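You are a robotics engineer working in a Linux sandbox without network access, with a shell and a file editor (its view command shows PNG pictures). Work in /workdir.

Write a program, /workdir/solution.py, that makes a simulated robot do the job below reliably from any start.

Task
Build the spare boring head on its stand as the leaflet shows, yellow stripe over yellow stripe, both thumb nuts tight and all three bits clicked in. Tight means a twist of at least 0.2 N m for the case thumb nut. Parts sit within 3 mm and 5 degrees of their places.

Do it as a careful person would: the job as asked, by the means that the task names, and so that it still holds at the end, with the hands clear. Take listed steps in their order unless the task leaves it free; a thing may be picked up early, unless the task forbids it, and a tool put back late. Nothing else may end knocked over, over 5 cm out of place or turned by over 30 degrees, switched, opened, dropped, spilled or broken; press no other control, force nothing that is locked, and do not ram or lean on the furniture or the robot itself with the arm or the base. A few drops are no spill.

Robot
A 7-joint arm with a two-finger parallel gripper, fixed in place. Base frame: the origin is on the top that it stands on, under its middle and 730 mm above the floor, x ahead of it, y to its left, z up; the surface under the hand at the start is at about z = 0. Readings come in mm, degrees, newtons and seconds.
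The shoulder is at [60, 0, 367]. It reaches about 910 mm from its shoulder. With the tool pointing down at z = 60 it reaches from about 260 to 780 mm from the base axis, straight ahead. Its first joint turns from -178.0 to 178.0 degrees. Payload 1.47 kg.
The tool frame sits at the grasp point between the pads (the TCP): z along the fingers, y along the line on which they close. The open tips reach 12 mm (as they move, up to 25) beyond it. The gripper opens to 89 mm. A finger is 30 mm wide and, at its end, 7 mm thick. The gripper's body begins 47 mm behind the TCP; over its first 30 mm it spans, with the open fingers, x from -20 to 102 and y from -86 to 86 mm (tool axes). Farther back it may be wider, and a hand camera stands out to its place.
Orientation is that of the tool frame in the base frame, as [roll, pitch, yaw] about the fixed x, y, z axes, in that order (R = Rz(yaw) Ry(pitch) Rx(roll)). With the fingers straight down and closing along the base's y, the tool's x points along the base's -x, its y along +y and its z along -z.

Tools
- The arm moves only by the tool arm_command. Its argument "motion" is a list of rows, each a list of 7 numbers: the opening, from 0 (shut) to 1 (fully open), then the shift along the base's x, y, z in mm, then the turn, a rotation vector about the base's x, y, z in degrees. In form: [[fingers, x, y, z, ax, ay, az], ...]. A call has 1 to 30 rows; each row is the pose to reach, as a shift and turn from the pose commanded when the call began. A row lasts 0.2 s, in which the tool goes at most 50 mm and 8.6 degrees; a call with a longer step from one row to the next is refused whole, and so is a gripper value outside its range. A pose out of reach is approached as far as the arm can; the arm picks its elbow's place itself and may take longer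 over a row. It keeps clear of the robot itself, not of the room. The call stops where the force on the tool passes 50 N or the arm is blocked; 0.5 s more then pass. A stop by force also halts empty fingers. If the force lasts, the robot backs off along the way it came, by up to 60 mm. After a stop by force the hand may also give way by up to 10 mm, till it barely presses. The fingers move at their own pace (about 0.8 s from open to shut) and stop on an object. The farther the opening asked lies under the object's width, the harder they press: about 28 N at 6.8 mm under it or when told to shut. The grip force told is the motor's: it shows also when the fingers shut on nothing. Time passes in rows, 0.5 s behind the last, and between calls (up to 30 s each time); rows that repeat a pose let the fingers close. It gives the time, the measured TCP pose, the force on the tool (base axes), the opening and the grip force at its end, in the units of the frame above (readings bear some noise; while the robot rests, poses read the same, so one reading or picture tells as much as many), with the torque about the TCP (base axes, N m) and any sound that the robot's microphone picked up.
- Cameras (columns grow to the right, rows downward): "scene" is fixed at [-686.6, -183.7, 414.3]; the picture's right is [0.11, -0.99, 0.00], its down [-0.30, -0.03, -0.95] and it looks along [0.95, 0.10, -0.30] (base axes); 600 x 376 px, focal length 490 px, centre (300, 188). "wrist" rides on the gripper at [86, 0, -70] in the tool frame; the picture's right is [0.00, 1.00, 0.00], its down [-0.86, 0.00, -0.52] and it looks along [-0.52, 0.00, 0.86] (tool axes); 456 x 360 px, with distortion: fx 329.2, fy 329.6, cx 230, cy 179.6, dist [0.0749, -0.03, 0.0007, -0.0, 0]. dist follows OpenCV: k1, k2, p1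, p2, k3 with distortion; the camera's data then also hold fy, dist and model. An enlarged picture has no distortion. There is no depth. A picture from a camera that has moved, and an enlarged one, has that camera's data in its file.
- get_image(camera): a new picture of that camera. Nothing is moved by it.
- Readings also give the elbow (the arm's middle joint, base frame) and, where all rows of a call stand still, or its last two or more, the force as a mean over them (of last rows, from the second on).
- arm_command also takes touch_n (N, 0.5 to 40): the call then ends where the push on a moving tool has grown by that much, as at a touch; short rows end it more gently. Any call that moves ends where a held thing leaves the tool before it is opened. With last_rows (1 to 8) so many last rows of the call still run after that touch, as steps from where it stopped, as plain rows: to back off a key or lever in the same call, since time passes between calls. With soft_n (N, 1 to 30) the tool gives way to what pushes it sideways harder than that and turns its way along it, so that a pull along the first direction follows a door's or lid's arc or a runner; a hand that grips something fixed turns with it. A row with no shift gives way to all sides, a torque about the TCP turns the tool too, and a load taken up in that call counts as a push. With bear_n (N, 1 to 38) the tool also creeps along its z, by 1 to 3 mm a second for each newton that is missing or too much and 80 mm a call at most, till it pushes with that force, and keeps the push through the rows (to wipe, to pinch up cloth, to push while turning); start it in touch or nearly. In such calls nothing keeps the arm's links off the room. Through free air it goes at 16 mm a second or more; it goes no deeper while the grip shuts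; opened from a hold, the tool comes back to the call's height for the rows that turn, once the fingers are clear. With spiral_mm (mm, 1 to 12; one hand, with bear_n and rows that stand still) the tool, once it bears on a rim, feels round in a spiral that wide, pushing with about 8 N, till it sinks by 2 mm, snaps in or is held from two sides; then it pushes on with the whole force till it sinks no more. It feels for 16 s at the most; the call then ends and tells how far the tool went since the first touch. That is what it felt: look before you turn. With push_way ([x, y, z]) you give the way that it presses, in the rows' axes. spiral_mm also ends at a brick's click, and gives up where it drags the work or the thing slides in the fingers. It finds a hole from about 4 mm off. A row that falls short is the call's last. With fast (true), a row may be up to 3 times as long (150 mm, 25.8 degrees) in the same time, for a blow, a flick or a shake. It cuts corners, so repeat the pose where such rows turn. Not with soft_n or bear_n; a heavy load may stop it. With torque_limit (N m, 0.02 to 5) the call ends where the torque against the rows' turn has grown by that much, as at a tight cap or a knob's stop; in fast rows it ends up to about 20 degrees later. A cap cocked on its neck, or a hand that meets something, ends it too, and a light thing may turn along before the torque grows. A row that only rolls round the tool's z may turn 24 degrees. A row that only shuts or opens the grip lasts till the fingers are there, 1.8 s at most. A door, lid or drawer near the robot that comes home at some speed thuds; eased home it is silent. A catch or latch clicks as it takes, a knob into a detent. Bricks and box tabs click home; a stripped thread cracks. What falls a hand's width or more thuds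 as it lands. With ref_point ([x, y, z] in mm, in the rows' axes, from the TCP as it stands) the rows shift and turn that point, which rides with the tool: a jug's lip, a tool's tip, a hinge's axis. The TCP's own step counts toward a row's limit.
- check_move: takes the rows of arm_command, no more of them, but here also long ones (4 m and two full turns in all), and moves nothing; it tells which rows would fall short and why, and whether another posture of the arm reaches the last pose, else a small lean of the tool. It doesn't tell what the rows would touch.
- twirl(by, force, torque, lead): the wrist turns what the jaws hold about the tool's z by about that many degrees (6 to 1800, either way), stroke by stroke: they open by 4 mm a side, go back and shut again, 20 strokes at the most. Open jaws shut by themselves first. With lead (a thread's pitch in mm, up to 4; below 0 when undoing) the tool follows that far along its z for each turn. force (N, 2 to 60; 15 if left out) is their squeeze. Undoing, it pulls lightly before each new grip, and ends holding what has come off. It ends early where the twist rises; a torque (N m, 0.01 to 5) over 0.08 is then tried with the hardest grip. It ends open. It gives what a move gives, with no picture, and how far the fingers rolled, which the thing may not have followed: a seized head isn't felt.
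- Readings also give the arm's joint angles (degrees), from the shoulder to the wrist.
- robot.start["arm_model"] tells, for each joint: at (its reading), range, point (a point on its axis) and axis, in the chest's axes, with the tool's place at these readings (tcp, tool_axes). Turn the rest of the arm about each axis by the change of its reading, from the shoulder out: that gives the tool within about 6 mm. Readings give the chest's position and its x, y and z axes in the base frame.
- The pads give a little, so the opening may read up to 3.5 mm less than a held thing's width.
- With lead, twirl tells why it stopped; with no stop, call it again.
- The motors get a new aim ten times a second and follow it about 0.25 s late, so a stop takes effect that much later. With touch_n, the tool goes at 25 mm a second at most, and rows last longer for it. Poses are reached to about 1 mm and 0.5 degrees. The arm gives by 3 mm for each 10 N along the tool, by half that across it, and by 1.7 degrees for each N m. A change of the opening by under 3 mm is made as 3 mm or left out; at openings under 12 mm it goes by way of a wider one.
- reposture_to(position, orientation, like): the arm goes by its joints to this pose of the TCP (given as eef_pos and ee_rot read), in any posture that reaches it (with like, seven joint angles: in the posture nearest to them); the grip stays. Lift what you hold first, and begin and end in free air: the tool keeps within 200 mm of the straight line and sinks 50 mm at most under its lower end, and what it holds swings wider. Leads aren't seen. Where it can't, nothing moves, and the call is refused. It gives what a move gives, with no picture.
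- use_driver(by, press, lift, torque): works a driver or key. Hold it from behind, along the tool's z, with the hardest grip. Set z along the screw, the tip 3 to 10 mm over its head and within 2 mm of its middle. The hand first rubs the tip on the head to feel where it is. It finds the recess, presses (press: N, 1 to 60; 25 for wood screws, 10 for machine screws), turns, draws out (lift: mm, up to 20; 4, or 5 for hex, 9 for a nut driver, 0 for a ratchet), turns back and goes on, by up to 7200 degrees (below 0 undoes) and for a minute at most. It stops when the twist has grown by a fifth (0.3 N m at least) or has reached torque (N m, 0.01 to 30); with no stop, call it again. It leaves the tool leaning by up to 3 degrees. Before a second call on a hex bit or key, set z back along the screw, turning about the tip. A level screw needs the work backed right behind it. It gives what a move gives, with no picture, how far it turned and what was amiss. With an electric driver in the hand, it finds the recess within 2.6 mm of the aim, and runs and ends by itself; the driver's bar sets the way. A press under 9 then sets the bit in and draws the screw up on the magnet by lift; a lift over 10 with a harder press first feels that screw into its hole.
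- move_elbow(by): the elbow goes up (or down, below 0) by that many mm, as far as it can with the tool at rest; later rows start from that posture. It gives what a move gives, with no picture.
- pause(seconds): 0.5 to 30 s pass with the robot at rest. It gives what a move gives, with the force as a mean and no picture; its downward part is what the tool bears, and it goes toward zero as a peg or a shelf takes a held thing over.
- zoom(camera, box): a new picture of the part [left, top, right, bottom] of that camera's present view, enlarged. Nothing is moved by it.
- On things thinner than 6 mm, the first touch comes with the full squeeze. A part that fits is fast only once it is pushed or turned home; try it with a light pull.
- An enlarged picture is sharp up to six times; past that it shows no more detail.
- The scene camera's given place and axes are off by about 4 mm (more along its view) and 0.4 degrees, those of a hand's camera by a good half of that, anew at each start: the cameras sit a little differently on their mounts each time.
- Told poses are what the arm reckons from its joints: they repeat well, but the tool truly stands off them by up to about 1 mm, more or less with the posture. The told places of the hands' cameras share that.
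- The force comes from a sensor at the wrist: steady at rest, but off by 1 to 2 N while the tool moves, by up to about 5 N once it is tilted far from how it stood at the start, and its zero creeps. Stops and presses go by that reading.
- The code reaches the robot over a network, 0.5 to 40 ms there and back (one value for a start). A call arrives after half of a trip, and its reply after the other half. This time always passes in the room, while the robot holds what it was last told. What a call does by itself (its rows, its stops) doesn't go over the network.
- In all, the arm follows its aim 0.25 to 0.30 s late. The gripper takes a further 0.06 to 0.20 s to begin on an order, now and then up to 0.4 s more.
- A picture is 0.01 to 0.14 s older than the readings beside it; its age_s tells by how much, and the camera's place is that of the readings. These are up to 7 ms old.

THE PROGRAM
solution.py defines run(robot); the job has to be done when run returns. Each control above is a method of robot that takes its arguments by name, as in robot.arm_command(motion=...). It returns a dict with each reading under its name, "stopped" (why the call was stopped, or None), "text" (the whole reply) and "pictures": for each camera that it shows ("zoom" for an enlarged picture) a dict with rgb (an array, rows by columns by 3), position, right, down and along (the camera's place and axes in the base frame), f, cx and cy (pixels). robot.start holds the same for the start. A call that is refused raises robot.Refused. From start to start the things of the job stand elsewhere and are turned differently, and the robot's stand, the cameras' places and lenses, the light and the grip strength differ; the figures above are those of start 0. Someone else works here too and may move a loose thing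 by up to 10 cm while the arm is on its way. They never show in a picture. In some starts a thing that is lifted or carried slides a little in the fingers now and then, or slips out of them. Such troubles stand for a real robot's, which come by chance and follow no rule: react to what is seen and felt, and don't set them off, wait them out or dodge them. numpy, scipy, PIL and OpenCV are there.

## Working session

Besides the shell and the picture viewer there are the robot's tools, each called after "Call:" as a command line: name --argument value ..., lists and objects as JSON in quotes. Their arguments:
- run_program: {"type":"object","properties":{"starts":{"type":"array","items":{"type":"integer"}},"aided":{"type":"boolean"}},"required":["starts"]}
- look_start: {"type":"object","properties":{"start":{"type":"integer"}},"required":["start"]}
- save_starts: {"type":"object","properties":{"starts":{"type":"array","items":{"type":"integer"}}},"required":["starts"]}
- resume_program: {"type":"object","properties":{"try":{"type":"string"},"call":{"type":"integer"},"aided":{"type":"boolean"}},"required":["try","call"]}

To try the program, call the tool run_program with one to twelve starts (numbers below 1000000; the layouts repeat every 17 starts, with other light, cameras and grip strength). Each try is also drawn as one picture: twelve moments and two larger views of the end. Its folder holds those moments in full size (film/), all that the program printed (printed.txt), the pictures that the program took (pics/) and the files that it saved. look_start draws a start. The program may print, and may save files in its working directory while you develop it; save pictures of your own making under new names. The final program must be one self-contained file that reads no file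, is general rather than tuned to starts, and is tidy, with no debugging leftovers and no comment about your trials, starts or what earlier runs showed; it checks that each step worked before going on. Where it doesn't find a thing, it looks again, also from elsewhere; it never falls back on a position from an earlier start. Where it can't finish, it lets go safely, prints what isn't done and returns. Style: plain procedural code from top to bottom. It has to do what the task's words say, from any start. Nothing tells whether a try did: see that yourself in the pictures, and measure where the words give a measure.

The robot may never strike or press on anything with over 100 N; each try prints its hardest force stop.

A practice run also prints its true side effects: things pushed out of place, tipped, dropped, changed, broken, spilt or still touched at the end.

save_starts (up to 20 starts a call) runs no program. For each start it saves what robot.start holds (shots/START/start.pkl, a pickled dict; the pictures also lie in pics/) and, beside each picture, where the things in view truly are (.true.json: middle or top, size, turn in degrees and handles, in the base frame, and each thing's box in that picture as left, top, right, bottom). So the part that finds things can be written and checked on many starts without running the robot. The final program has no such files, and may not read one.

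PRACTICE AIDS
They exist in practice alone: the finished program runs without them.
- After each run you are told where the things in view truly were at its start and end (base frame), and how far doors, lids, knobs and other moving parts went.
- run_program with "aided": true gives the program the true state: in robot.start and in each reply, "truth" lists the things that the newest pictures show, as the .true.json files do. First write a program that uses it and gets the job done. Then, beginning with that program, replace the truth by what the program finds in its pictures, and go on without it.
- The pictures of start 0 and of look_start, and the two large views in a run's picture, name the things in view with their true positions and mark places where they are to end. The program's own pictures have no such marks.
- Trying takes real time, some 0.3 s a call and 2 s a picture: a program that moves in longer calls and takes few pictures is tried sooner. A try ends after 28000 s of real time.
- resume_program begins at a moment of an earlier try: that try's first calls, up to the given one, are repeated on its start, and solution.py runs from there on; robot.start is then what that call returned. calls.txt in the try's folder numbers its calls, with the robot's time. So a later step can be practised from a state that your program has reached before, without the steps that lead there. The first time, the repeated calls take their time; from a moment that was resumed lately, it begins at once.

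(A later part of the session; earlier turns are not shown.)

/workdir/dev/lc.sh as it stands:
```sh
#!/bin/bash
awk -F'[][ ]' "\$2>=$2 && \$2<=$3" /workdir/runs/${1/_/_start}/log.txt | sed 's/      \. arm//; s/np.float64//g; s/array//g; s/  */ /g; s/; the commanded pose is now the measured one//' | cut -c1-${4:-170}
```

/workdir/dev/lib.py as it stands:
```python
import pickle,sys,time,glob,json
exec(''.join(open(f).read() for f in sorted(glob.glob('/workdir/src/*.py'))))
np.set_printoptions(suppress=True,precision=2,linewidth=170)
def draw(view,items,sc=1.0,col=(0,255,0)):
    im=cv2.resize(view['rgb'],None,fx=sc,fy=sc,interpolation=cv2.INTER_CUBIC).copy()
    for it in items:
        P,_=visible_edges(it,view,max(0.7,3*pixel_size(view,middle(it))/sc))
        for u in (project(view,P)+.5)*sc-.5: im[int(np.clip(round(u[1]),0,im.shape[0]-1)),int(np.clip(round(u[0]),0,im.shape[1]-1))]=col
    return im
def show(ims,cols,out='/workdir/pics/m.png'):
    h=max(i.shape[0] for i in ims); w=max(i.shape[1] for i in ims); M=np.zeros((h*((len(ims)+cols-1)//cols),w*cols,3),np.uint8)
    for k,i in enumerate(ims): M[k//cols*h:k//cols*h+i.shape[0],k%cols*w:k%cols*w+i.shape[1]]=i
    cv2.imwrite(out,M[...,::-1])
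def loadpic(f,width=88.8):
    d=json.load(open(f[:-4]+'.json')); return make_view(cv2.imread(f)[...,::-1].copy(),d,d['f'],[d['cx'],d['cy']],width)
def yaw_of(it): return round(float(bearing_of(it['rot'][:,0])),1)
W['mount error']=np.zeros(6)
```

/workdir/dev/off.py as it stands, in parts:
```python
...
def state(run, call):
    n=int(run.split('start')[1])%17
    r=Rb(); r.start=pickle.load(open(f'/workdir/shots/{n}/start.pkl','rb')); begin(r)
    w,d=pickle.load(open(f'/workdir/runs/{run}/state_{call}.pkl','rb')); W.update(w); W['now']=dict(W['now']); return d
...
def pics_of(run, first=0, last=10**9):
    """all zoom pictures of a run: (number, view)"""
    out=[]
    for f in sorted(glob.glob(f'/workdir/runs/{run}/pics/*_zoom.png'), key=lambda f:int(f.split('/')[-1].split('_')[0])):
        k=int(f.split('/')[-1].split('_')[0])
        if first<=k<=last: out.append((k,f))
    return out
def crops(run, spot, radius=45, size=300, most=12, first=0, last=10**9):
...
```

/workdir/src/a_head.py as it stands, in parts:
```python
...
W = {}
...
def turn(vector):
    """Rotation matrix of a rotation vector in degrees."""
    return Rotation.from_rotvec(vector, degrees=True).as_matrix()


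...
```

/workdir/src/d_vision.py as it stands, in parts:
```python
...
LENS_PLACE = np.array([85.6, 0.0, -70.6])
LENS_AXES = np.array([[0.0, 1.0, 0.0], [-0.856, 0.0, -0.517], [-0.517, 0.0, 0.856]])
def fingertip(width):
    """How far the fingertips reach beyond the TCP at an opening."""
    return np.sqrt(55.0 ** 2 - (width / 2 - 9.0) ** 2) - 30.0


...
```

```bash
cd /workdir && dev/lc.sh 042_12 220 235 200 | grep -v "plan\|REFUSED"; echo; dev/lc.sh 042_12 285 312 170; echo; dev/lc.sh 042_12 331 341 170
```

```text
[220 226s] [380.5, 0.0, 72.5] F [ 0.4 0.1 -0.3] Mz 0.02 w 15.7
[221 227s] [380.7, 0.1, 72.3] F [ 0.3 -0. -0.2] Mz 0.02 w 18.9
[222 234s] . rep [336.0, 0.6, 244.5] F [ 0. -0.1 0.3] Mz 0.02 w 18.9 q [ 1 -29 0 157 0 57 0] dq 0
[224 236s] . rep [403.5, 0.6, 91.6] F [ 0.1 -0.5 0.5] Mz 0.02 w 18.9 q [ 1 11 -1 167 -1 -15 1] dq 1
[226 238s] . rep [378.6, 1.5, 65.0] F [ 0.1 -0.4 0.5] Mz 0.02 w 18.9 q [ 1 31 -1 172 -1 -51 1] dq 1
[227 240s] travel FAILED [335.3 0. 82.9]
[227 240s] take False
[228 240s] [378.9, 1.4, 65.1] F [ 0.1 -0.5 0.6] Mz 0.02 w 18.9
[229 251s] . rep [387.6, 0.2, 96.6] F [-0.2 -0.3 0.5] Mz 0.01 w 18.9 q [ -2 6 2 162 -2 7 2] dq 2
[230 252s] look ((0.47), ([ 4.8, 7.1, -0.1]), 'true-est [-2.8 -4.1 0.1] tilt 90 vs 92.1')
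[230 252s] take False
[231 252s] [387.5, 0.3, 96.6] F [ 0.1 -0.2 0.3] Mz 0.0 w 18.9
[232 263s] . rep [399.9, 6.8, 95.6] F [ 0.3 -0.3 0.1] Mz 0.02 w 18.9 q [ -3 8 4 157 0 13 -2] dq 3
[233 264s] look None
[234 264s] [399.4, 6.5, 96.0] F [ 0.1 -0.1 0.3] Mz 0.02 w 88.9
[235 266s] . rep [432.5, 15.8, 129.7] F [ 0.3 -0.4 0.3] Mz 0.01 w 88.9 q [ -3 6 5 149 -1 26 -12] dq 6

[285 346s] look ((0.62), ([ 1.3, -0.1, 0.3]), 'true-est [-0.3 0.1 -0.3] tilt 90 vs 89.1')
[286 346s] [450.0, 50.8, 75.0] F [ 0.9 0.2 -1.6] Mz -0.09 w 19.2
[287 347s] {'touch_n': 6.0} [486.6, 15.1, 31.0] F [-0.6 0.2 -0.1] Mz -0.07 w 19.2
[288 350s] {'touch_n': 3.0} [487.9, 13.0, 28.5] F [-0.2 0.1 0.5] Mz -0.07 w 19.2
[289 352s] [487.9, 13.0, 28.4] F [-0.4 0. 0. ] Mz -0.05 w 8.0
[290 353s] [487.5, 13.3, 50.4] F [-0.2 0.4 0.2] Mz -0.11 w 8.0
[291 355s] [487.4, 13.1, 78.4] F [-0.1 0.3 0. ] Mz -0.1 w 8.0
[291 356s] take True
[292 356s] . rep [487.3, 12.1, 355.2] F [ 0.1 0.3 -0.1] Mz -0.13 w 8.0 q [ 19 -22 0 146 -62 50 104] dq 0
[293 358s] . rep [293.9, 448.2, 119.2] F [-0.8 0.4 -0.4] Mz 0.07 w 8.0 q [49 43 2 94 30 74 34] dq 1
[294 361s] hold True 0.76 1 fit-nom [ 0.1 0. -0.6] 0.2 NOM true-est [ 1.8 0.6 -1. ] tilt 178 vs 0.3 NOW true-est [ 1.8 0.6 -1. ] tilt 178 vs 0.3
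[295 361s] [294.3, 448.6, 111.1] F [-0.7 0.4 -0.2] Mz 0.07 w 8.0
[296 362s] {'touch_n': 5.0} [293.6, 448.4, 91.9] F [-0.4 0.1 -0.3] Mz 0.09 w 8.0
[296 364s] carry True
[297 364s] {'touch_n': 4.0} [294.4, 448.8, 90.0] F [0.6 0. 0. ] Mz 0.08 w 8.0 touch
[298 365s] [294.4, 448.7, 90.0] F [-0. 0.5 3.6] Mz 0.08 w 8.0
[299 366s] [294.3, 448.5, 90.0] F [0.8 0.9 7.1] Mz 0.07 w 8.0
[300 367s] [294.4, 448.9, 89.9] F [-0. -1.4 9.8] Mz 0.11 w 8.0
[301 368s] {'bear_n': 9.0, 'spiral_mm': 4.0} [285.8, 448.3, 84.7] F [0.8 0.9 8. ] Mz 0.04 w 8.0 the tool went since the first touch: [-8.8, -0.4, -5.3]
[302 385s] [285.9, 448.3, 84.7] F [1.6 1.9 1.9] Mz 0.03 w 8.0
[303 386s] [285.9, 448.4, 84.7] F [ 1.3 -0.1 2.9] Mz 0.05 w 8.0
[304 388s] [285.9, 448.4, 84.7] F [0.5 0.1 0.7] Mz 0.04 w 8.0
[304 389s] work_down True
[305 389s] [286.1, 448.8, 85.0] F [0.2 0. 0.3] Mz 0.08 w 14.0
[306 390s] [313.9, 448.1, 120.1] F [-0. 0.3 -0.1] Mz 0.1 w 14.0
[308 391s] [314.0, 448.2, 120.0] F [ 0.1 0.4 -0.2] Mz 0.1 w 88.9
[309 393s] . rep [294.2, 472.2, 189.4] F [-0.3 -0.9 1. ] Mz 0.0 w 88.9 q [ 62 21 1 114 0 45 19] dq 1
[311 395s] . rep [326.9, 416.0, 176.3] F [-0.3 -0.4 1.6] Mz 0.01 w 88.9 q [ 54 19 -1 120 21 46 67] dq 2
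[312 396s] height None 0.45 SEAT true-est [-4.3 0.6 8. ] tilt 161 vs 0.0
[312 396s] plan ('nut', ([210.5, 537.6, 8.9]), 0, ([ 0., 12., 0., 6.]), False, (3.0))

[331 436s] [394.4, 0.2, 75.9] F [ 0. -0.1 0.1] Mz -0.01 w 33.6
[331 437s] plan ('pin', ([229.1, 509.2, 4. ]), 89, ([270. , 14. , -11.5, 2.4]), False, (24.5))
[332 437s] [394.5, 0.2, 75.8] F [ 0.1 -0.1 0.1] Mz 0.0 w 37.4
[333 443s] . rep [192.5, 398.4, 450.0] F [-0.1 -0.2 0.6] Mz -0.01 w 37.4 q [ 69 -11 2 109 0 82 -9] dq 3
[334 446s] . rep [232.9, 520.4, 95.8] F [ 0.3 -0.2 0.4] Mz -0.01 w 37.4 q [ 72 35 0 109 2 36 -9] dq 0
[335 447s] look ((0.8), ([0.1, 0.5, 0.5]), 'true-est [-0.2 1.3 -0.5] tilt 90 vs 89.3')
[336 447s] [233.1, 520.6, 96.4] F [ 0.1 -0.2 0.2] Mz 0.0 w 37.4
[337 448s] {'touch_n': 6.0} [231.3, 520.6, 29.7] F [-0.1 0. 0.6] Mz 0.01 w 37.4
[338 452s] {'touch_n': 3.0} [231.2, 520.5, 26.7] F [-0.1 -0.2 0.3] Mz 0.0 w 37.4
[339 454s] [231.3, 520.4, 26.6] F [-0.1 -0.1 0.4] Mz 0.01 w 0.0
[340 455s] [231.3, 520.4, 26.6] F [ 0.1 -0.1 0.4] Mz 0.0 w 36.8
[341 456s] [232.5, 520.5, 71.8] F [0. 0. 0.1] Mz 0.0 w 36.8
```

```bash
cd /workdir && for r in runs/03[3-9]* runs/04*; do awk -v r=${r#runs/} '/ plan /{p=$0} /spiral_mm/{split(p,a,"plan"); sub(/.*the tool went since the first touch:/,"",$0); print r, substr(a[2],1,90), $0}' $r/log.txt 2>/dev/null; done | sed 's/array//g; s/  */ /g' | cut -c1-170; dev/lc.sh 042_9 0 233 400 | grep BENCH
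```

```text
038_start1 ('pin', ([577.6, 65.1, 14. ]), 0, ([ 0., 23., 4., 6.]), True, np.float64(4. [-2.4, -1.6, -5.7]
038_start1 ('case', ([193.8, 121.3, 40. ]), 0, ([ 0., 32., 0., 12.]), True, np.float64(6 [-1.0, -0.5, -56.1] stopped in row 3: it sank and bears again, or is held from tw
041_start5 ('pin', ([210.1, 3.4, 13.9]), 0, ([-15. , 14. , 14. , 0.5]), True, np.fl [-1.1, 0.6, -4.5] stopped in row 3: it sank and bears again, or is held from two sides
041_start5 ('pin', ([419.4, -99.8, 14. ]), 0, ([ 0., 23., 4., 6.]), True, np.float64(5. [0.0, 0.9, -5.7] stopped in row 3: it sank and bears again, or is held from two si
042_start0 ('cup bit', ([ 149.2, -378.9, 10.7]), 72, ([-20. , 49.5, 0. , 7.2]), Tru [-1.7, -1.4, -18.2] heard: snap stopped in row 3: it sank and bears again, or is held 
042_start12 ('pin', ([500., 0., 4.]), 90, ([-40. , 14. , -6. , -5.5]), True, np.floa [-8.8, -0.4, -5.3]
042_start12 ('pin', ([239.2, 563.7, 4.2]), 90, ([-35., 14., -8., -4.]), True, np.float [14.9, -2.3, -49.8] stopped in row 3: it sank and bears again, or is held from two 
042_start5 ('pin', ([419.7, -99.7, 14. ]), 0, ([ 0., 23., 4., 6.]), True, np.float64(5. [-0.3, 0.7, -5.1] stopped in row 3: it sank and bears again, or is held from two s
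[233 212s] BENCH [ 2.1 0.7 -1.2 -0.3 -0.3 -0.1] stand [ 253.2 -111.3 0. ] 45.43 0.8 None 16 [('bus', (0.59)), ('cup', (0.58)), ('pin', (0.44))]
```

```bash
cd /workdir && cat > /tmp/a.py <<'EOF'
exec(open('/workdir/dev/off.py').read())
ims=[cv2.resize(cv2.imread(f)[...,::-1],(380,300)) for k,f in pics_of('042_start12',225,235)]+[cv2.resize(cv2.imread(f)[...,::-1],(380,300)) for k,f in pics_of('042_start12',330,346)]
print([k for k,f in pics_of('042_start12',225,235)+pics_of('042_start12',330,346)])
show(ims[:6]+crops('042_start9',[354,-50,14],most=3,last=240)+crops('042_start9',[207,-85,20],most=3,last=240),3)
EOF
python3 /tmp/a.py
```

```text
[227, 340, 343, 345]
```

View /workdir/pics/m.png

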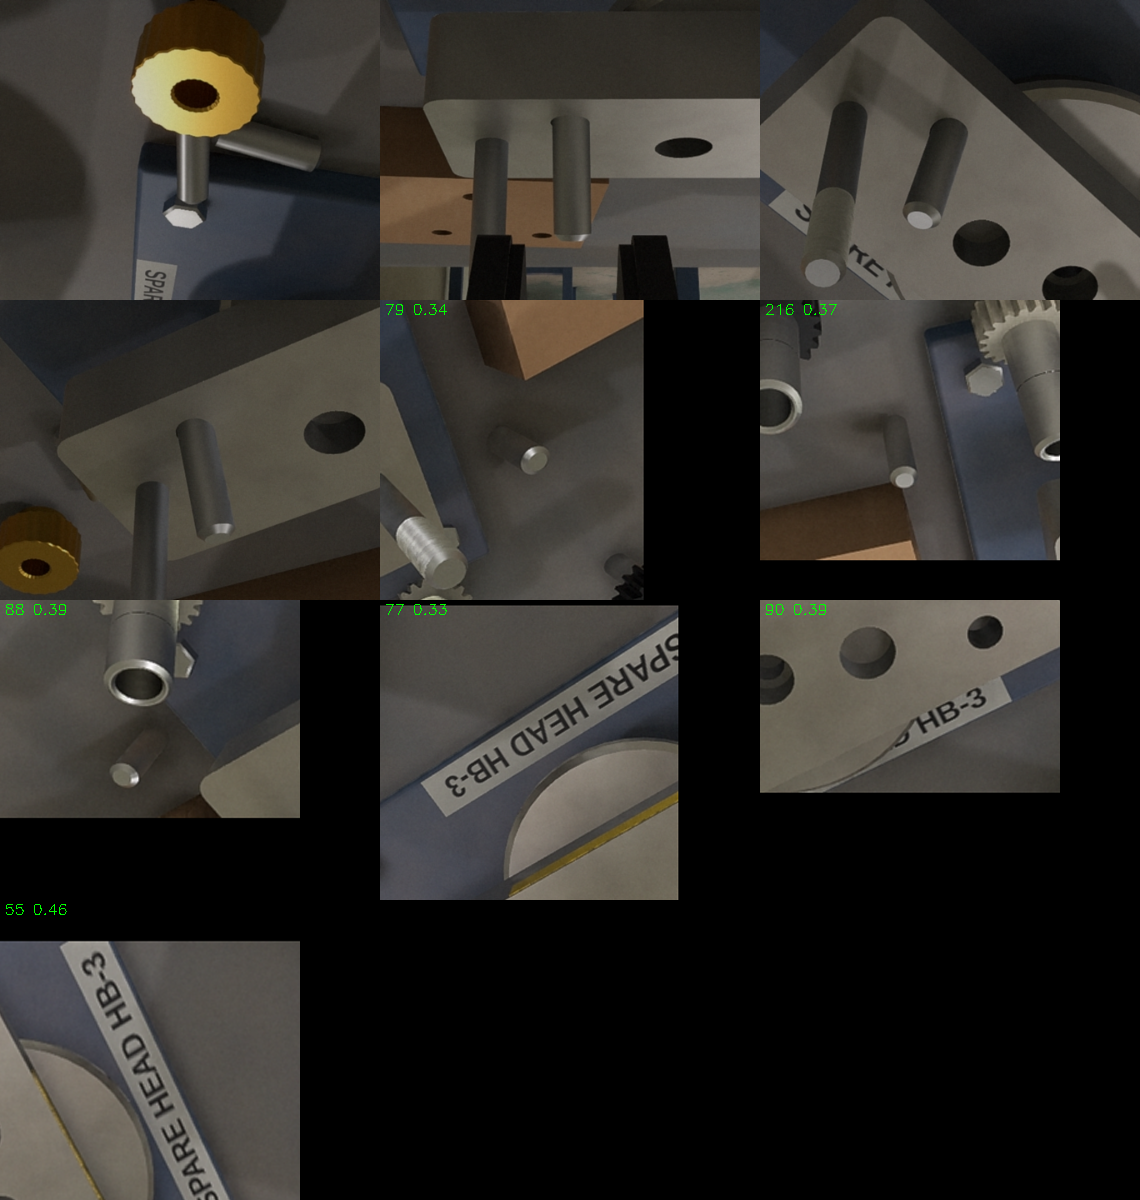

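```bash
cd /workdir && cat > /tmp/a.py <<'EOF'
exec(open('/workdir/dev/off.py').read())
P=pics_of('042_start12',360,385); print([k for k,f in P])
ims=[cv2.resize(cv2.imread(f)[...,::-1],(380,300)) for k,f in P[:6]]+[cv2.resize(cv2.imread(f)[...,::-1],(380,300)) for k,f in pics_of('042_start12',240,262)[:3]]
show(ims,3)
EOF
python3 /tmp/a.py; grep -n zoom runs/042_start12/calls.txt | awk -F: '$1>215 && $1<236 || $1>325 && $1<346' | tr '\n' ' '
```

```text
[370, 380, 382]
227:227 252.6 s zoom 230:230 264.0 s zoom 233:233 266.9 s zoom 235:235 268.6 s zoom 332:332 447.4 s zoom 341:341 460.4 s zoom 343:343 462.1 s zoom 
```

View /workdir/pics/m.png

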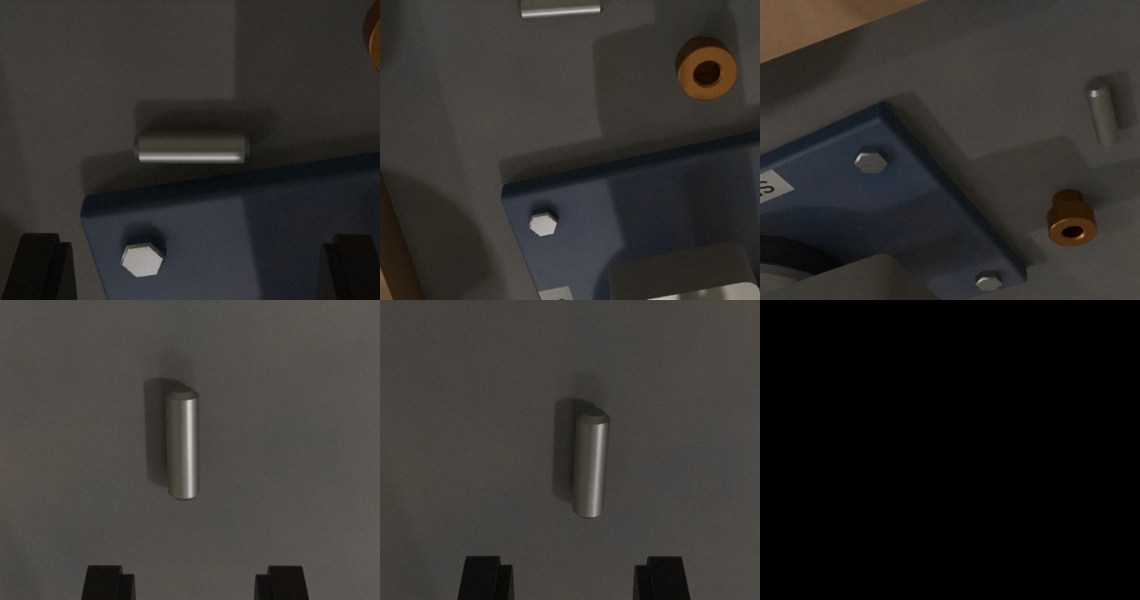

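```bash
cd /workdir && cat > /tmp/a.py <<'EOF'
exec(open('/workdir/dev/off.py').read())
state('042_start12',202)
ims=[]
for k,w in ((370,37.4),(340,14.0)):
    f=[f for n,f in pics_of('042_start12',k,k)][0]; v=loadpic(f,w)
    im=cv2.resize((255*(v['rgb']/255.)**.45).astype(np.uint8),None,fx=2.5,fy=2.5,interpolation=cv2.INTER_CUBIC)
    tip=fingertip(w)
    for s in (-1,1):
      for (x,y,z),col in (((15,w/2,tip),(255,0,0)),((15,w/2+7,tip),(255,0,0)),((13,w/2,tip),(0,255,0)),((11,w/2,tip),(0,255,0)),((15,w/2,tip-3),(0,0,255)),((15,w/2,tip-6),(0,0,255)),((15,w/2,tip-12),(0,0,255))):
        l=(np.array([x,s*y,z])-LENS_PLACE-W['mount error'][:3]@LENS_AXES)@LENS_AXES.T; l=turn(W['mount error'][3:])@l
        u=(l[:2]/l[2]*v['f']+v['centre']+.5)*2.5-.5; cv2.circle(im,(int(u[0]),int(u[1])),2,col,-1)
    ims.append(im[600:])
show(ims,1)
EOF
python3 /tmp/a.py; ls runs/042_start12/*.jpg
```

```text
runs/042_start12/v0214_hold.jpg
runs/042_start12/v0275_hold.jpg
runs/042_start12/v0294_hold.jpg
runs/042_start12/v0312_height.jpg
runs/042_start12/v0325_hold.jpg
runs/042_start12/v0359_hold.jpg
runs/042_start12/v0710_hold.jpg
runs/042_start12/v0726_height.jpg
```

View /workdir/pics/m.png

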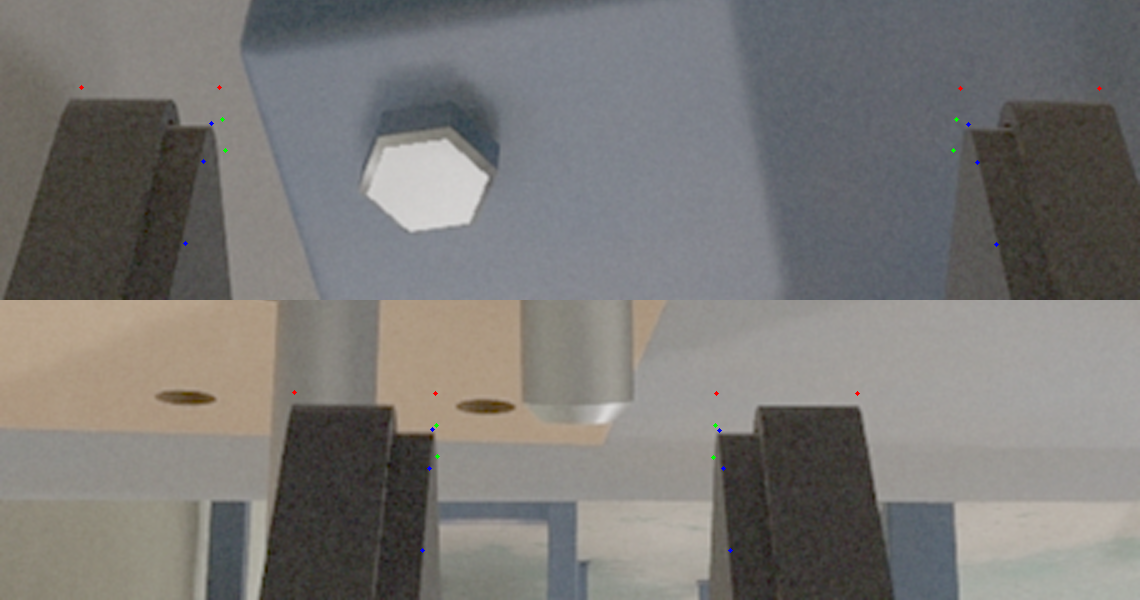

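```bash
cd /workdir && wc -l src/*.py && cat src/a_head.py src/b_models.py src/c_arm.py
```

```text
   64 src/a_head.py
  218 src/b_models.py
   62 src/c_arm.py
  257 src/d_vision.py
  162 src/e_room.py
  236 src/f_motion.py
  213 src/g_grasp.py
   83 src/h_survey.py
  163 src/i_parts.py
  209 src/j_hand.py
  187 src/j_seat.py
  167 src/k_run.py
 2021 total
"""Builds the spare boring head on its stand, step by step as the leaflet shows.

Lengths are in mm, angles in degrees, forces in newtons, all in the base frame.
"""
import functools
import itertools
import re

import cv2
import numpy as np
from scipy import ndimage, optimize
from scipy.spatial.transform import Rotation

UP = np.array([0.0, 0.0, 1.0])

# What is known about the robot and the room during one run.
W = {}


# ---------------------------------------------------------------- small geometry

def unit(v):
    v = np.asarray(v, float)
    return v / np.maximum(np.linalg.norm(v, axis=-1, keepdims=True), 1e-9)


def turn(vector):
    """Rotation matrix of a rotation vector in degrees."""
    return Rotation.from_rotvec(vector, degrees=True).as_matrix()


def turn_of(matrix):
    return Rotation.from_matrix(matrix).as_rotvec(degrees=True)


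def about_z(angle):
    c, s, _ = heading(angle)
    return np.array([[c, -s, 0.0], [s, c, 0.0], [0.0, 0.0, 1.0]])


def heading(angle):
    return np.array([np.cos(np.radians(angle)), np.sin(np.radians(angle)), 0.0])


def bearing_of(v):
    return np.degrees(np.arctan2(v[..., 1], v[..., 0]))


def wrap(angle):
    return (angle + 180.0) % 360.0 - 180.0


def angle_between(a, b):
    return np.degrees(np.arccos(np.clip(np.sum(unit(a) * unit(b), axis=-1), -1.0, 1.0)))


def turn_onto(a, b):
    """The least rotation that takes one direction to another."""
    return turn(unit(np.cross(a, b)) * angle_between(a, b))


def pointing_down(yaw, tilt=0.0):
    """Tool axes with the fingers down and the camera towards yaw; tilt leans the fingers towards it."""
    return about_z(yaw) @ turn([180.0, 0.0, 0.0]) @ turn([0.0, tilt, 0.0])


# ---------------------------------------------------------------- the things of the job
# A turned part is given from its lower end up: "outside" and "bore" are (height, radius) outlines,
# "rims" the circles that show in a picture, "paint" its coloured stretch (colour, from, to, radius),
# "rests" the tilts at which it lies on a top.

def spindle_shape(journal, colour):
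    gear, top = journal + 11.0, journal + 45.0
    return dict(outside=[(0, 2.6), (1.4, 4), (journal, 4), (journal, 12.6), (gear, 12.6), (gear, 7.5), (top - 1, 7.5),
                         (top, 6.5)],
                bore=[(0, 0), (top - 18, 0), (top - 18, 5.1), (top, 5.1)],
                rims=[(1.4, 4), (gear, 7.5), (top - 1, 7.5), (top - 0.4, 5.1)], teeth=[(journal, 12.2), (gear, 12.2)],
                paint=(colour, journal, gear, 10.0), sunk={"spindle holder": 28.0 - journal}, rests=[0.0, 97.5, 90.0 - np.degrees(np.arctan(8 / journal))],
                count=1 if colour == "black" else 2)


SHAPES = {
    "pin": dict(outside=[(0, 2.5), (1.5, 4), (26.5, 4), (28, 2.5)], bore=[(0, 0), (28, 0)],
                rims=[(0, 2.5), (1.5, 4), (26.5, 4), (28, 2.5)], paint=("steel", 2, 26, 2.0), rests=[0.0, 90.0],
                count=2),
    "bush": dict(outside=[(0, 5.6), (0.8, 6.4), (9, 6.4), (9, 9.5), (17.6, 9.5), (18, 9.1)],
                 bore=[(0, 4.2), (18, 4.2)],
                 rims=[(0.8, 6.4), (0.6, 4.2), (9, 9.5), (17.7, 9.5), (17.3, 4.2)], paint=("bronze", 9, 18, 7.5),
                 rests=[0.0, 180.0, 90.0, 71.0], count=3),
    "drive spindle": spindle_shape(23.0, "black"),
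    "side spindle": spindle_shape(14.0, "cream"),
    "bearing": dict(outside=[(0, 10), (0.5, 10.5), (11.5, 10.5), (12, 10)], bore=[(0, 7.7), (12, 7.7)],
                    rims=[(0.5, 10.5), (0.8, 7.7), (12, 10), (12, 8.65)], paint=("red", 12, 12, 9.3),
                    rests=[0.0, 180.0, 90.0], count=3),
    "nut": dict(outside=[(0, 8), (5, 8), (5, 12.9), (18, 12.9)], bore=[(0, 4.2), (18, 4.2)],
                rims=[(0.3, 8), (0.6, 4.2), (5, 12.8), (17.8, 12.8), (17.3, 4.2)], paint=("brass", 5, 18, 10.5),
                rests=[0.0, 180.0, 90.0], count=2),
    "drill": dict(outside=[(0, 4), (1, 5), (32, 5), (32, 3.5), (53, 3.5), (53, 4), (55, 4), (55, 1), (58, 0.1)],
                  bore=[(0, 0), (58, 0)], rims=[(1, 5), (20, 5), (32, 5), (53, 4), (55, 4)],
                  paint=("orange", 21, 50, 3.5), sunk={"bit holder": 5.0}, rests=[0.0, 90.0], count=2),
    "cup bit": dict(outside=[(0, 4), (1, 5), (45, 5), (45, 17.5), (54, 17.5), (54, 2), (58, 0.1)],
                    bore=[(0, 0), (58, 0)], rims=[(1, 5), (22, 5), (45, 17.5), (54, 17.5)], paint=("black", 24, 54, 4.5), sunk={"bit holder": 5.0},
                    rests=[74.5, 165.0], whole=0.85, count=1),
}
for shape in SHAPES.values():
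    shape["outside"], shape["bore"] = np.array(shape["outside"], float), np.array(shape["bore"], float)
    shape["length"] = shape["outside"][-1, 0]
    shape["lies"] = min(shape["rests"], key=lambda tilt: abs(tilt - 92))

# The stand's frame: origin on the bench under its middle, x along its block, y towards the yellow stripe.
BLOCK_TOP, CASE_TOP, STUD_TOP = 56.0, 96.0, 111.0
BORES = [(0.0, -3.0), (24.0, 3.0), (-24.0, 3.0)]
DOWELS = [(50.0, -12.0), (-50.0, 12.0)]
STUDS = [(68.0, 0.0), (-68.0, 0.0)]

# Flat-topped things: length, width, height of the top, and holes in it (x, y, radius).
SLABS = {
    "stand": (160.0, 48.0, BLOCK_TOP, [(x, y, 6.55) for x, y in BORES] + [(x, y, 4.1) for x, y in DOWELS]),
    "case": (160.0, 48.0, 40.0, [(x, y, 8.0) for x, y in BORES] + [(x, y, 4.5) for x, y in STUDS]),
    "spindle holder": (225.0, 100.0, 28.0, []),
    "bit holder": (160.0, 50.0, 22.0, []),
}
LEAFLET_WIDTH, LEAFLET_LENGTH, LEAFLET_LEAN = 420.0, 297.0, 27.0
BENCH = (1012.0, 820.0)


def thing(kind, pos, rot):
    return dict(kind=kind, pos=np.array(pos, float), rot=np.array(rot, float))


def along(part, height):
    return part["pos"] + height * part["rot"][:, 2]


def middle(item):
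    if item["kind"] in SHAPES:
        return along(item, SHAPES[item["kind"]]["length"] / 2)
    return along(item, SLABS[item["kind"]][2] if item["kind"] in SLABS else 0.0)


def at(item, x, y, z):
    return item["pos"] + item["rot"] @ np.array([x, y, z], float)


def resting(kind, tilt, yaw, spot):
    """A part that rests with its middle over a spot, its axis tilted towards yaw."""
    shape = SHAPES[kind]
    rot = about_z(yaw) @ turn([0.0, tilt, 0.0])
    heights, radii = shape["outside"].T
    lowest = np.min(heights * np.cos(np.radians(tilt)) - radii * np.sin(np.radians(tilt)))
    pos = np.asarray(spot, float) - rot[:, 2] * shape["length"] / 2
    pos[2] = spot[2] - lowest
    return thing(kind, pos, rot)


def ring(radius, height, count, x=0.0, y=0.0):
    """Points and tangents of a level circle."""
    a = np.linspace(0, 2 * np.pi, count, endpoint=False)
    c, s = np.cos(a), np.sin(a)
    return np.c_[x + radius * c, y + radius * s, np.full(count, height)], np.c_[-s, c, 0 * a]


def stretch(a, b, count):
    """Points and tangents of a straight edge."""
    a, b = np.array(a, float), np.array(b, float)
    return a + (np.arange(count)[:, None] + 0.5) / count * (b - a), np.tile(unit(b - a), (count, 1))


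def flanks(radius, low, high, eye, spacing, x=0.0, y=0.0):
    """The two outlines of an upright cylinder as seen from eye."""
    away = np.hypot(eye[0] - x, eye[1] - y)
    if away <= radius:
        return []
    count = max(2, int((high - low) / spacing))
    sides = np.arctan2(eye[1] - y, eye[0] - x) + np.array([1, -1]) * np.arccos(radius / away)
    feet = np.c_[x + radius * np.cos(sides), y + radius * np.sin(sides)]
    return [stretch([*foot, low], [*foot, high], count) for foot in feet]


def unhidden(shape, points, eye):
    """Which points of a turned part its own body does not hide from eye."""
    depths = np.r_[np.arange(0.7, 8, 0.9), np.arange(8, 50, 2.5)]
    rays = points[:, None] + unit(eye - points)[:, None] * depths[:, None]
    h, r = rays[..., 2], np.hypot(rays[..., 0], rays[..., 1])
    inside = (h > 0.15) & (h < shape["length"] - 0.15)
    inside &= r < np.interp(h, *shape["outside"].T) - 0.25
    inside &= r > np.interp(h, *shape["bore"].T) + 0.25 * (np.interp(h, *shape["bore"].T) > 0)
    return ~inside.any(axis=1)


def edges_of(item, eye, spacing=1.0, coarse=False):
    """Points and tangents, in the base frame, of the edges that a thing shows to a camera at eye."""
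    eye = item["rot"].T @ (eye - item["pos"])
    if item["kind"] in SHAPES:
        shape = SHAPES[item["kind"]]
        rims = shape["rims"] + (shape.get("teeth", []) if coarse else [])
        lines = [ring(r, h, max(8, int(6.3 * r / spacing))) for h, r in rims]
        for (low, r), (high, r_above) in zip(shape["outside"][:-1], shape["outside"][1:]):
            if r == r_above and high - low > 3 and (r not in (3.5, 12.6) or coarse and r == 12.6):
                lines += flanks(r, low + 0.5, high - 0.5, eye, spacing)
    elif item["kind"] in SLABS:
        length, width, top, holes = SLABS[item["kind"]]
        x, y = length / 2, width / 2
        lines = [ring(r, top, int(6.3 * r / spacing), hx, hy) for hx, hy, r in holes]
        for s in (-1, 1):
            lines += [stretch([6 - x, s * y, top], [x - 6, s * y, top], int(length / spacing / 3)),
                      stretch([s * x, 6 - y, top], [s * x, y - 6, top], int(width / spacing / 3))]
        if item["kind"] == "stand":
            for sx, sy in STUDS:
                lines += flanks(4.0, BLOCK_TOP + 2, BLOCK_TOP + 30, eye, 2 * spacing, sx, sy)
    else:
        x, lean = LEAFLET_WIDTH / 2, np.radians(LEAFLET_LEAN)
        y, z = -LEAFLET_LENGTH * np.sin(lean), LEAFLET_LENGTH * np.cos(lean)
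        lines = [stretch([-x, 0, 0], [x, 0, 0], 60)] + [stretch([s, 0, 0], [s, y / 2, z / 2], 20) for s in (-x, x)]
    points, tangents = (np.vstack(part) for part in zip(*lines))
    if item["kind"] in SHAPES:
        shown = unhidden(shape, points, eye)
        points, tangents = points[shown], tangents[shown]
    return item["pos"] + points @ item["rot"].T, tangents @ item["rot"].T


# ---------------------------------------------------------------- solids, for keeping clear of things

def box(centre, rot, half):
    return dict(centre=np.array(centre, float), rot=rot, half=np.array(half, float), round=False)


def rod(centre, rot, radius, half_length):
    return dict(centre=np.array(centre, float), rot=rot, half=np.array([radius, radius, half_length]), round=True)


def solids_of(item):
    kind, rot = item["kind"], item["rot"]
    if kind in SHAPES:
        outside = SHAPES[kind]["outside"]
        return [rod(along(item, (low + high) / 2), rot, r, (high - low) / 2 + (r < 8) * 1.2 + 0.3)
                for (low, r), (high, r_above) in zip(outside[:-1], outside[1:]) if r == r_above and high - low > 1]
    if kind == "stand":
        solids = [box(at(item, 0, 0, 5), rot, [100, 60, 5]), rod(at(item, 0, 0, 22), rot, 43, 13),
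                  box(at(item, 0, 0, 45), rot, [80, 24, 11])]
        solids += [rod(at(item, x, y, 12), rot, 7, 2.5) for x in (-87, 87) for y in (-47, 47)]
        return solids + [rod(at(item, x, y, (BLOCK_TOP + STUD_TOP) / 2), rot, 4, (STUD_TOP - BLOCK_TOP) / 2)
                         for x, y in STUDS]
    if kind in SLABS:
        length, width, top, _ = SLABS[kind]
        return [box(at(item, 0, 0, top / 2), rot, [length / 2, width / 2, top / 2])]
    board = rot @ turn([LEAFLET_LEAN, 0, 0])
    return [box(item["pos"] + board @ [0, -3, LEAFLET_LENGTH / 2], board, [LEAFLET_WIDTH / 2 + 2, 6, LEAFLET_LENGTH / 2]),
            box(at(item, 0, -135, 65), rot, [LEAFLET_WIDTH / 2, 60, 65])]


BENCH_TOP = box([0, 0, -500], np.eye(3), [3000, 3000, 500])
ROBOT_PLATE = box([5, 35, 85], np.eye(3), [136, 176, 16])
ROBOT_COLUMN = rod([60, 0, 265], np.eye(3), 70, 165)
ROBOT_BODY = [ROBOT_PLATE, rod([0, 0, 35], np.eye(3), 115, 35), ROBOT_COLUMN,
              rod([-95, 165, 300], np.eye(3), 45, 200), rod([-95, 165, 900], np.eye(3), 22, 400)]


def gap_to(solid, points):
    """Distance from points to a solid, below zero inside it."""
    local = (points - solid["centre"]) @ solid["rot"]
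    if solid["round"]:
        out = np.stack([np.hypot(local[..., 0], local[..., 1]), np.abs(local[..., 2])], -1) - solid["half"][1:]
    else:
        out = np.abs(local) - solid["half"]
    return np.sqrt((np.maximum(out, 0) ** 2).sum(-1)) + np.minimum(out.max(-1), 0)


def hidden_by(solids, points, eye):
    """Which points lie in or behind one of the solids, as seen from eye."""
    hidden = np.zeros(points.shape[:-1], bool)
    for solid in solids:
        start = (eye - solid["centre"]) @ solid["rot"]
        way = (points - eye) @ solid["rot"] + 1e-9
        a, b = (-solid["half"] - start) / way, (solid["half"] - start) / way
        enter, leave = np.minimum(a, b).max(-1), np.maximum(a, b).min(-1)
        hit = (enter < leave) & (enter < 0.995) & (leave > 0)
        if solid["round"]:
            nearest = np.clip(-(way[..., :2] @ start[:2]) / np.sum(way[..., :2] ** 2, axis=-1), enter, np.minimum(leave, 0.995))
            hit &= np.linalg.norm(start[:2] + nearest[..., None] * way[..., :2], axis=-1) < solid["half"][0]
        hidden |= hit
    return hidden


# ---------------------------------------------------------------- the arm's model

COLUMN = np.array([60.0, 0.0, 0.0])


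def learn_arm(start):
    model = start["arm_model"]
    chest = np.array(start["chest position"])
    W["zero"] = np.array(model["at"])
    W["limits"] = np.array(model["range"])
    W["axes"] = unit(model["axis"])
    W["pivots"] = np.array(model["point"]) + chest
    W["tcp"] = np.array(model["tcp"]) + chest
    W["tool"] = Rotation.from_matrix(np.array(model["tool_axes"]).T).as_matrix()


def forward(q):
    """TCP, tool axes, joint pivots and joint axes for rows of joint angles."""
    q = np.atleast_2d(q)
    rot, shift = np.tile(np.eye(3), (len(q), 1, 1)), np.zeros((len(q), 3))
    pivots, axes = [], []
    for j in range(7):
        pivot = shift + rot @ W["pivots"][j]
        pivots.append(pivot)
        axes.append(rot @ W["axes"][j])
        rot = rot @ turn((q[:, j] - W["zero"][j])[:, None] * W["axes"][j])
        shift = pivot - rot @ W["pivots"][j]
    return shift + rot @ W["tcp"], rot @ W["tool"], np.stack(pivots, 1), np.stack(axes, 1)


def inverse(p, rot, near, stiff=2):
    """Joint angles for rows of poses, found from postures near them with one joint kept nearly still, and which of
    them are comfortably in reach."""
    p, rot = np.atleast_2d(p), np.reshape(rot, (-1, 3, 3))
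    q = np.array(np.broadcast_to(near, (len(p), 7)), float)
    ease = np.where(np.arange(7) == stiff, 0.15, 1.0)
    busy = np.arange(len(p))
    for _ in range(25):
        tcp, tool, pivots, axes = forward(q[busy])
        miss = np.hstack([(p[busy] - tcp) / 300.0, np.radians(turn_of(rot[busy] @ tool.transpose(0, 2, 1)))])
        jac = np.concatenate([np.cross(axes, tcp[:, None] - pivots) / 300.0, axes], axis=2) * ease[:, None]
        step = ease * (jac @ np.linalg.solve(jac.transpose(0, 2, 1) @ jac + 5e-4 * np.eye(6), miss[:, :, None]))[:, :, 0]
        q[busy] += np.degrees(step) * np.minimum(1.0, 0.5 / np.maximum(np.abs(step).max(axis=1, keepdims=True), 1e-9))
        busy = busy[np.linalg.norm(miss, axis=1) > 1e-3]
        if not len(busy):
            break
    good = np.all((q > W["limits"][:, 0] + 3.0) & (q < W["limits"][:, 1] - 3.0), axis=1)
    good &= q[:, 3] > 36.0
    good[busy] = False
    return q, good


def first_guess(p, rot, side):
    """A rough posture for each pose: with the elbow up (side 0), out to the right (1) or out to the left (-1)."""
    azimuth = bearing_of(p - 247.0 * rot[:, :, 2] - COLUMN)
    q = np.tile([60.0 * side, -70.0, -85.0 * side, 165.0, -80.0 * side, 70.0, 52.0 * side] if side
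                else [0.0, 10.0, 0.0, 125.0, 0.0, 45.0, 0.0], (len(p), 1))
    q[:, 0] += azimuth
    q[:, 6] = wrap(q[:, 6] + azimuth - bearing_of(np.cross(rot[:, :, 1], -UP)))
    return q
```

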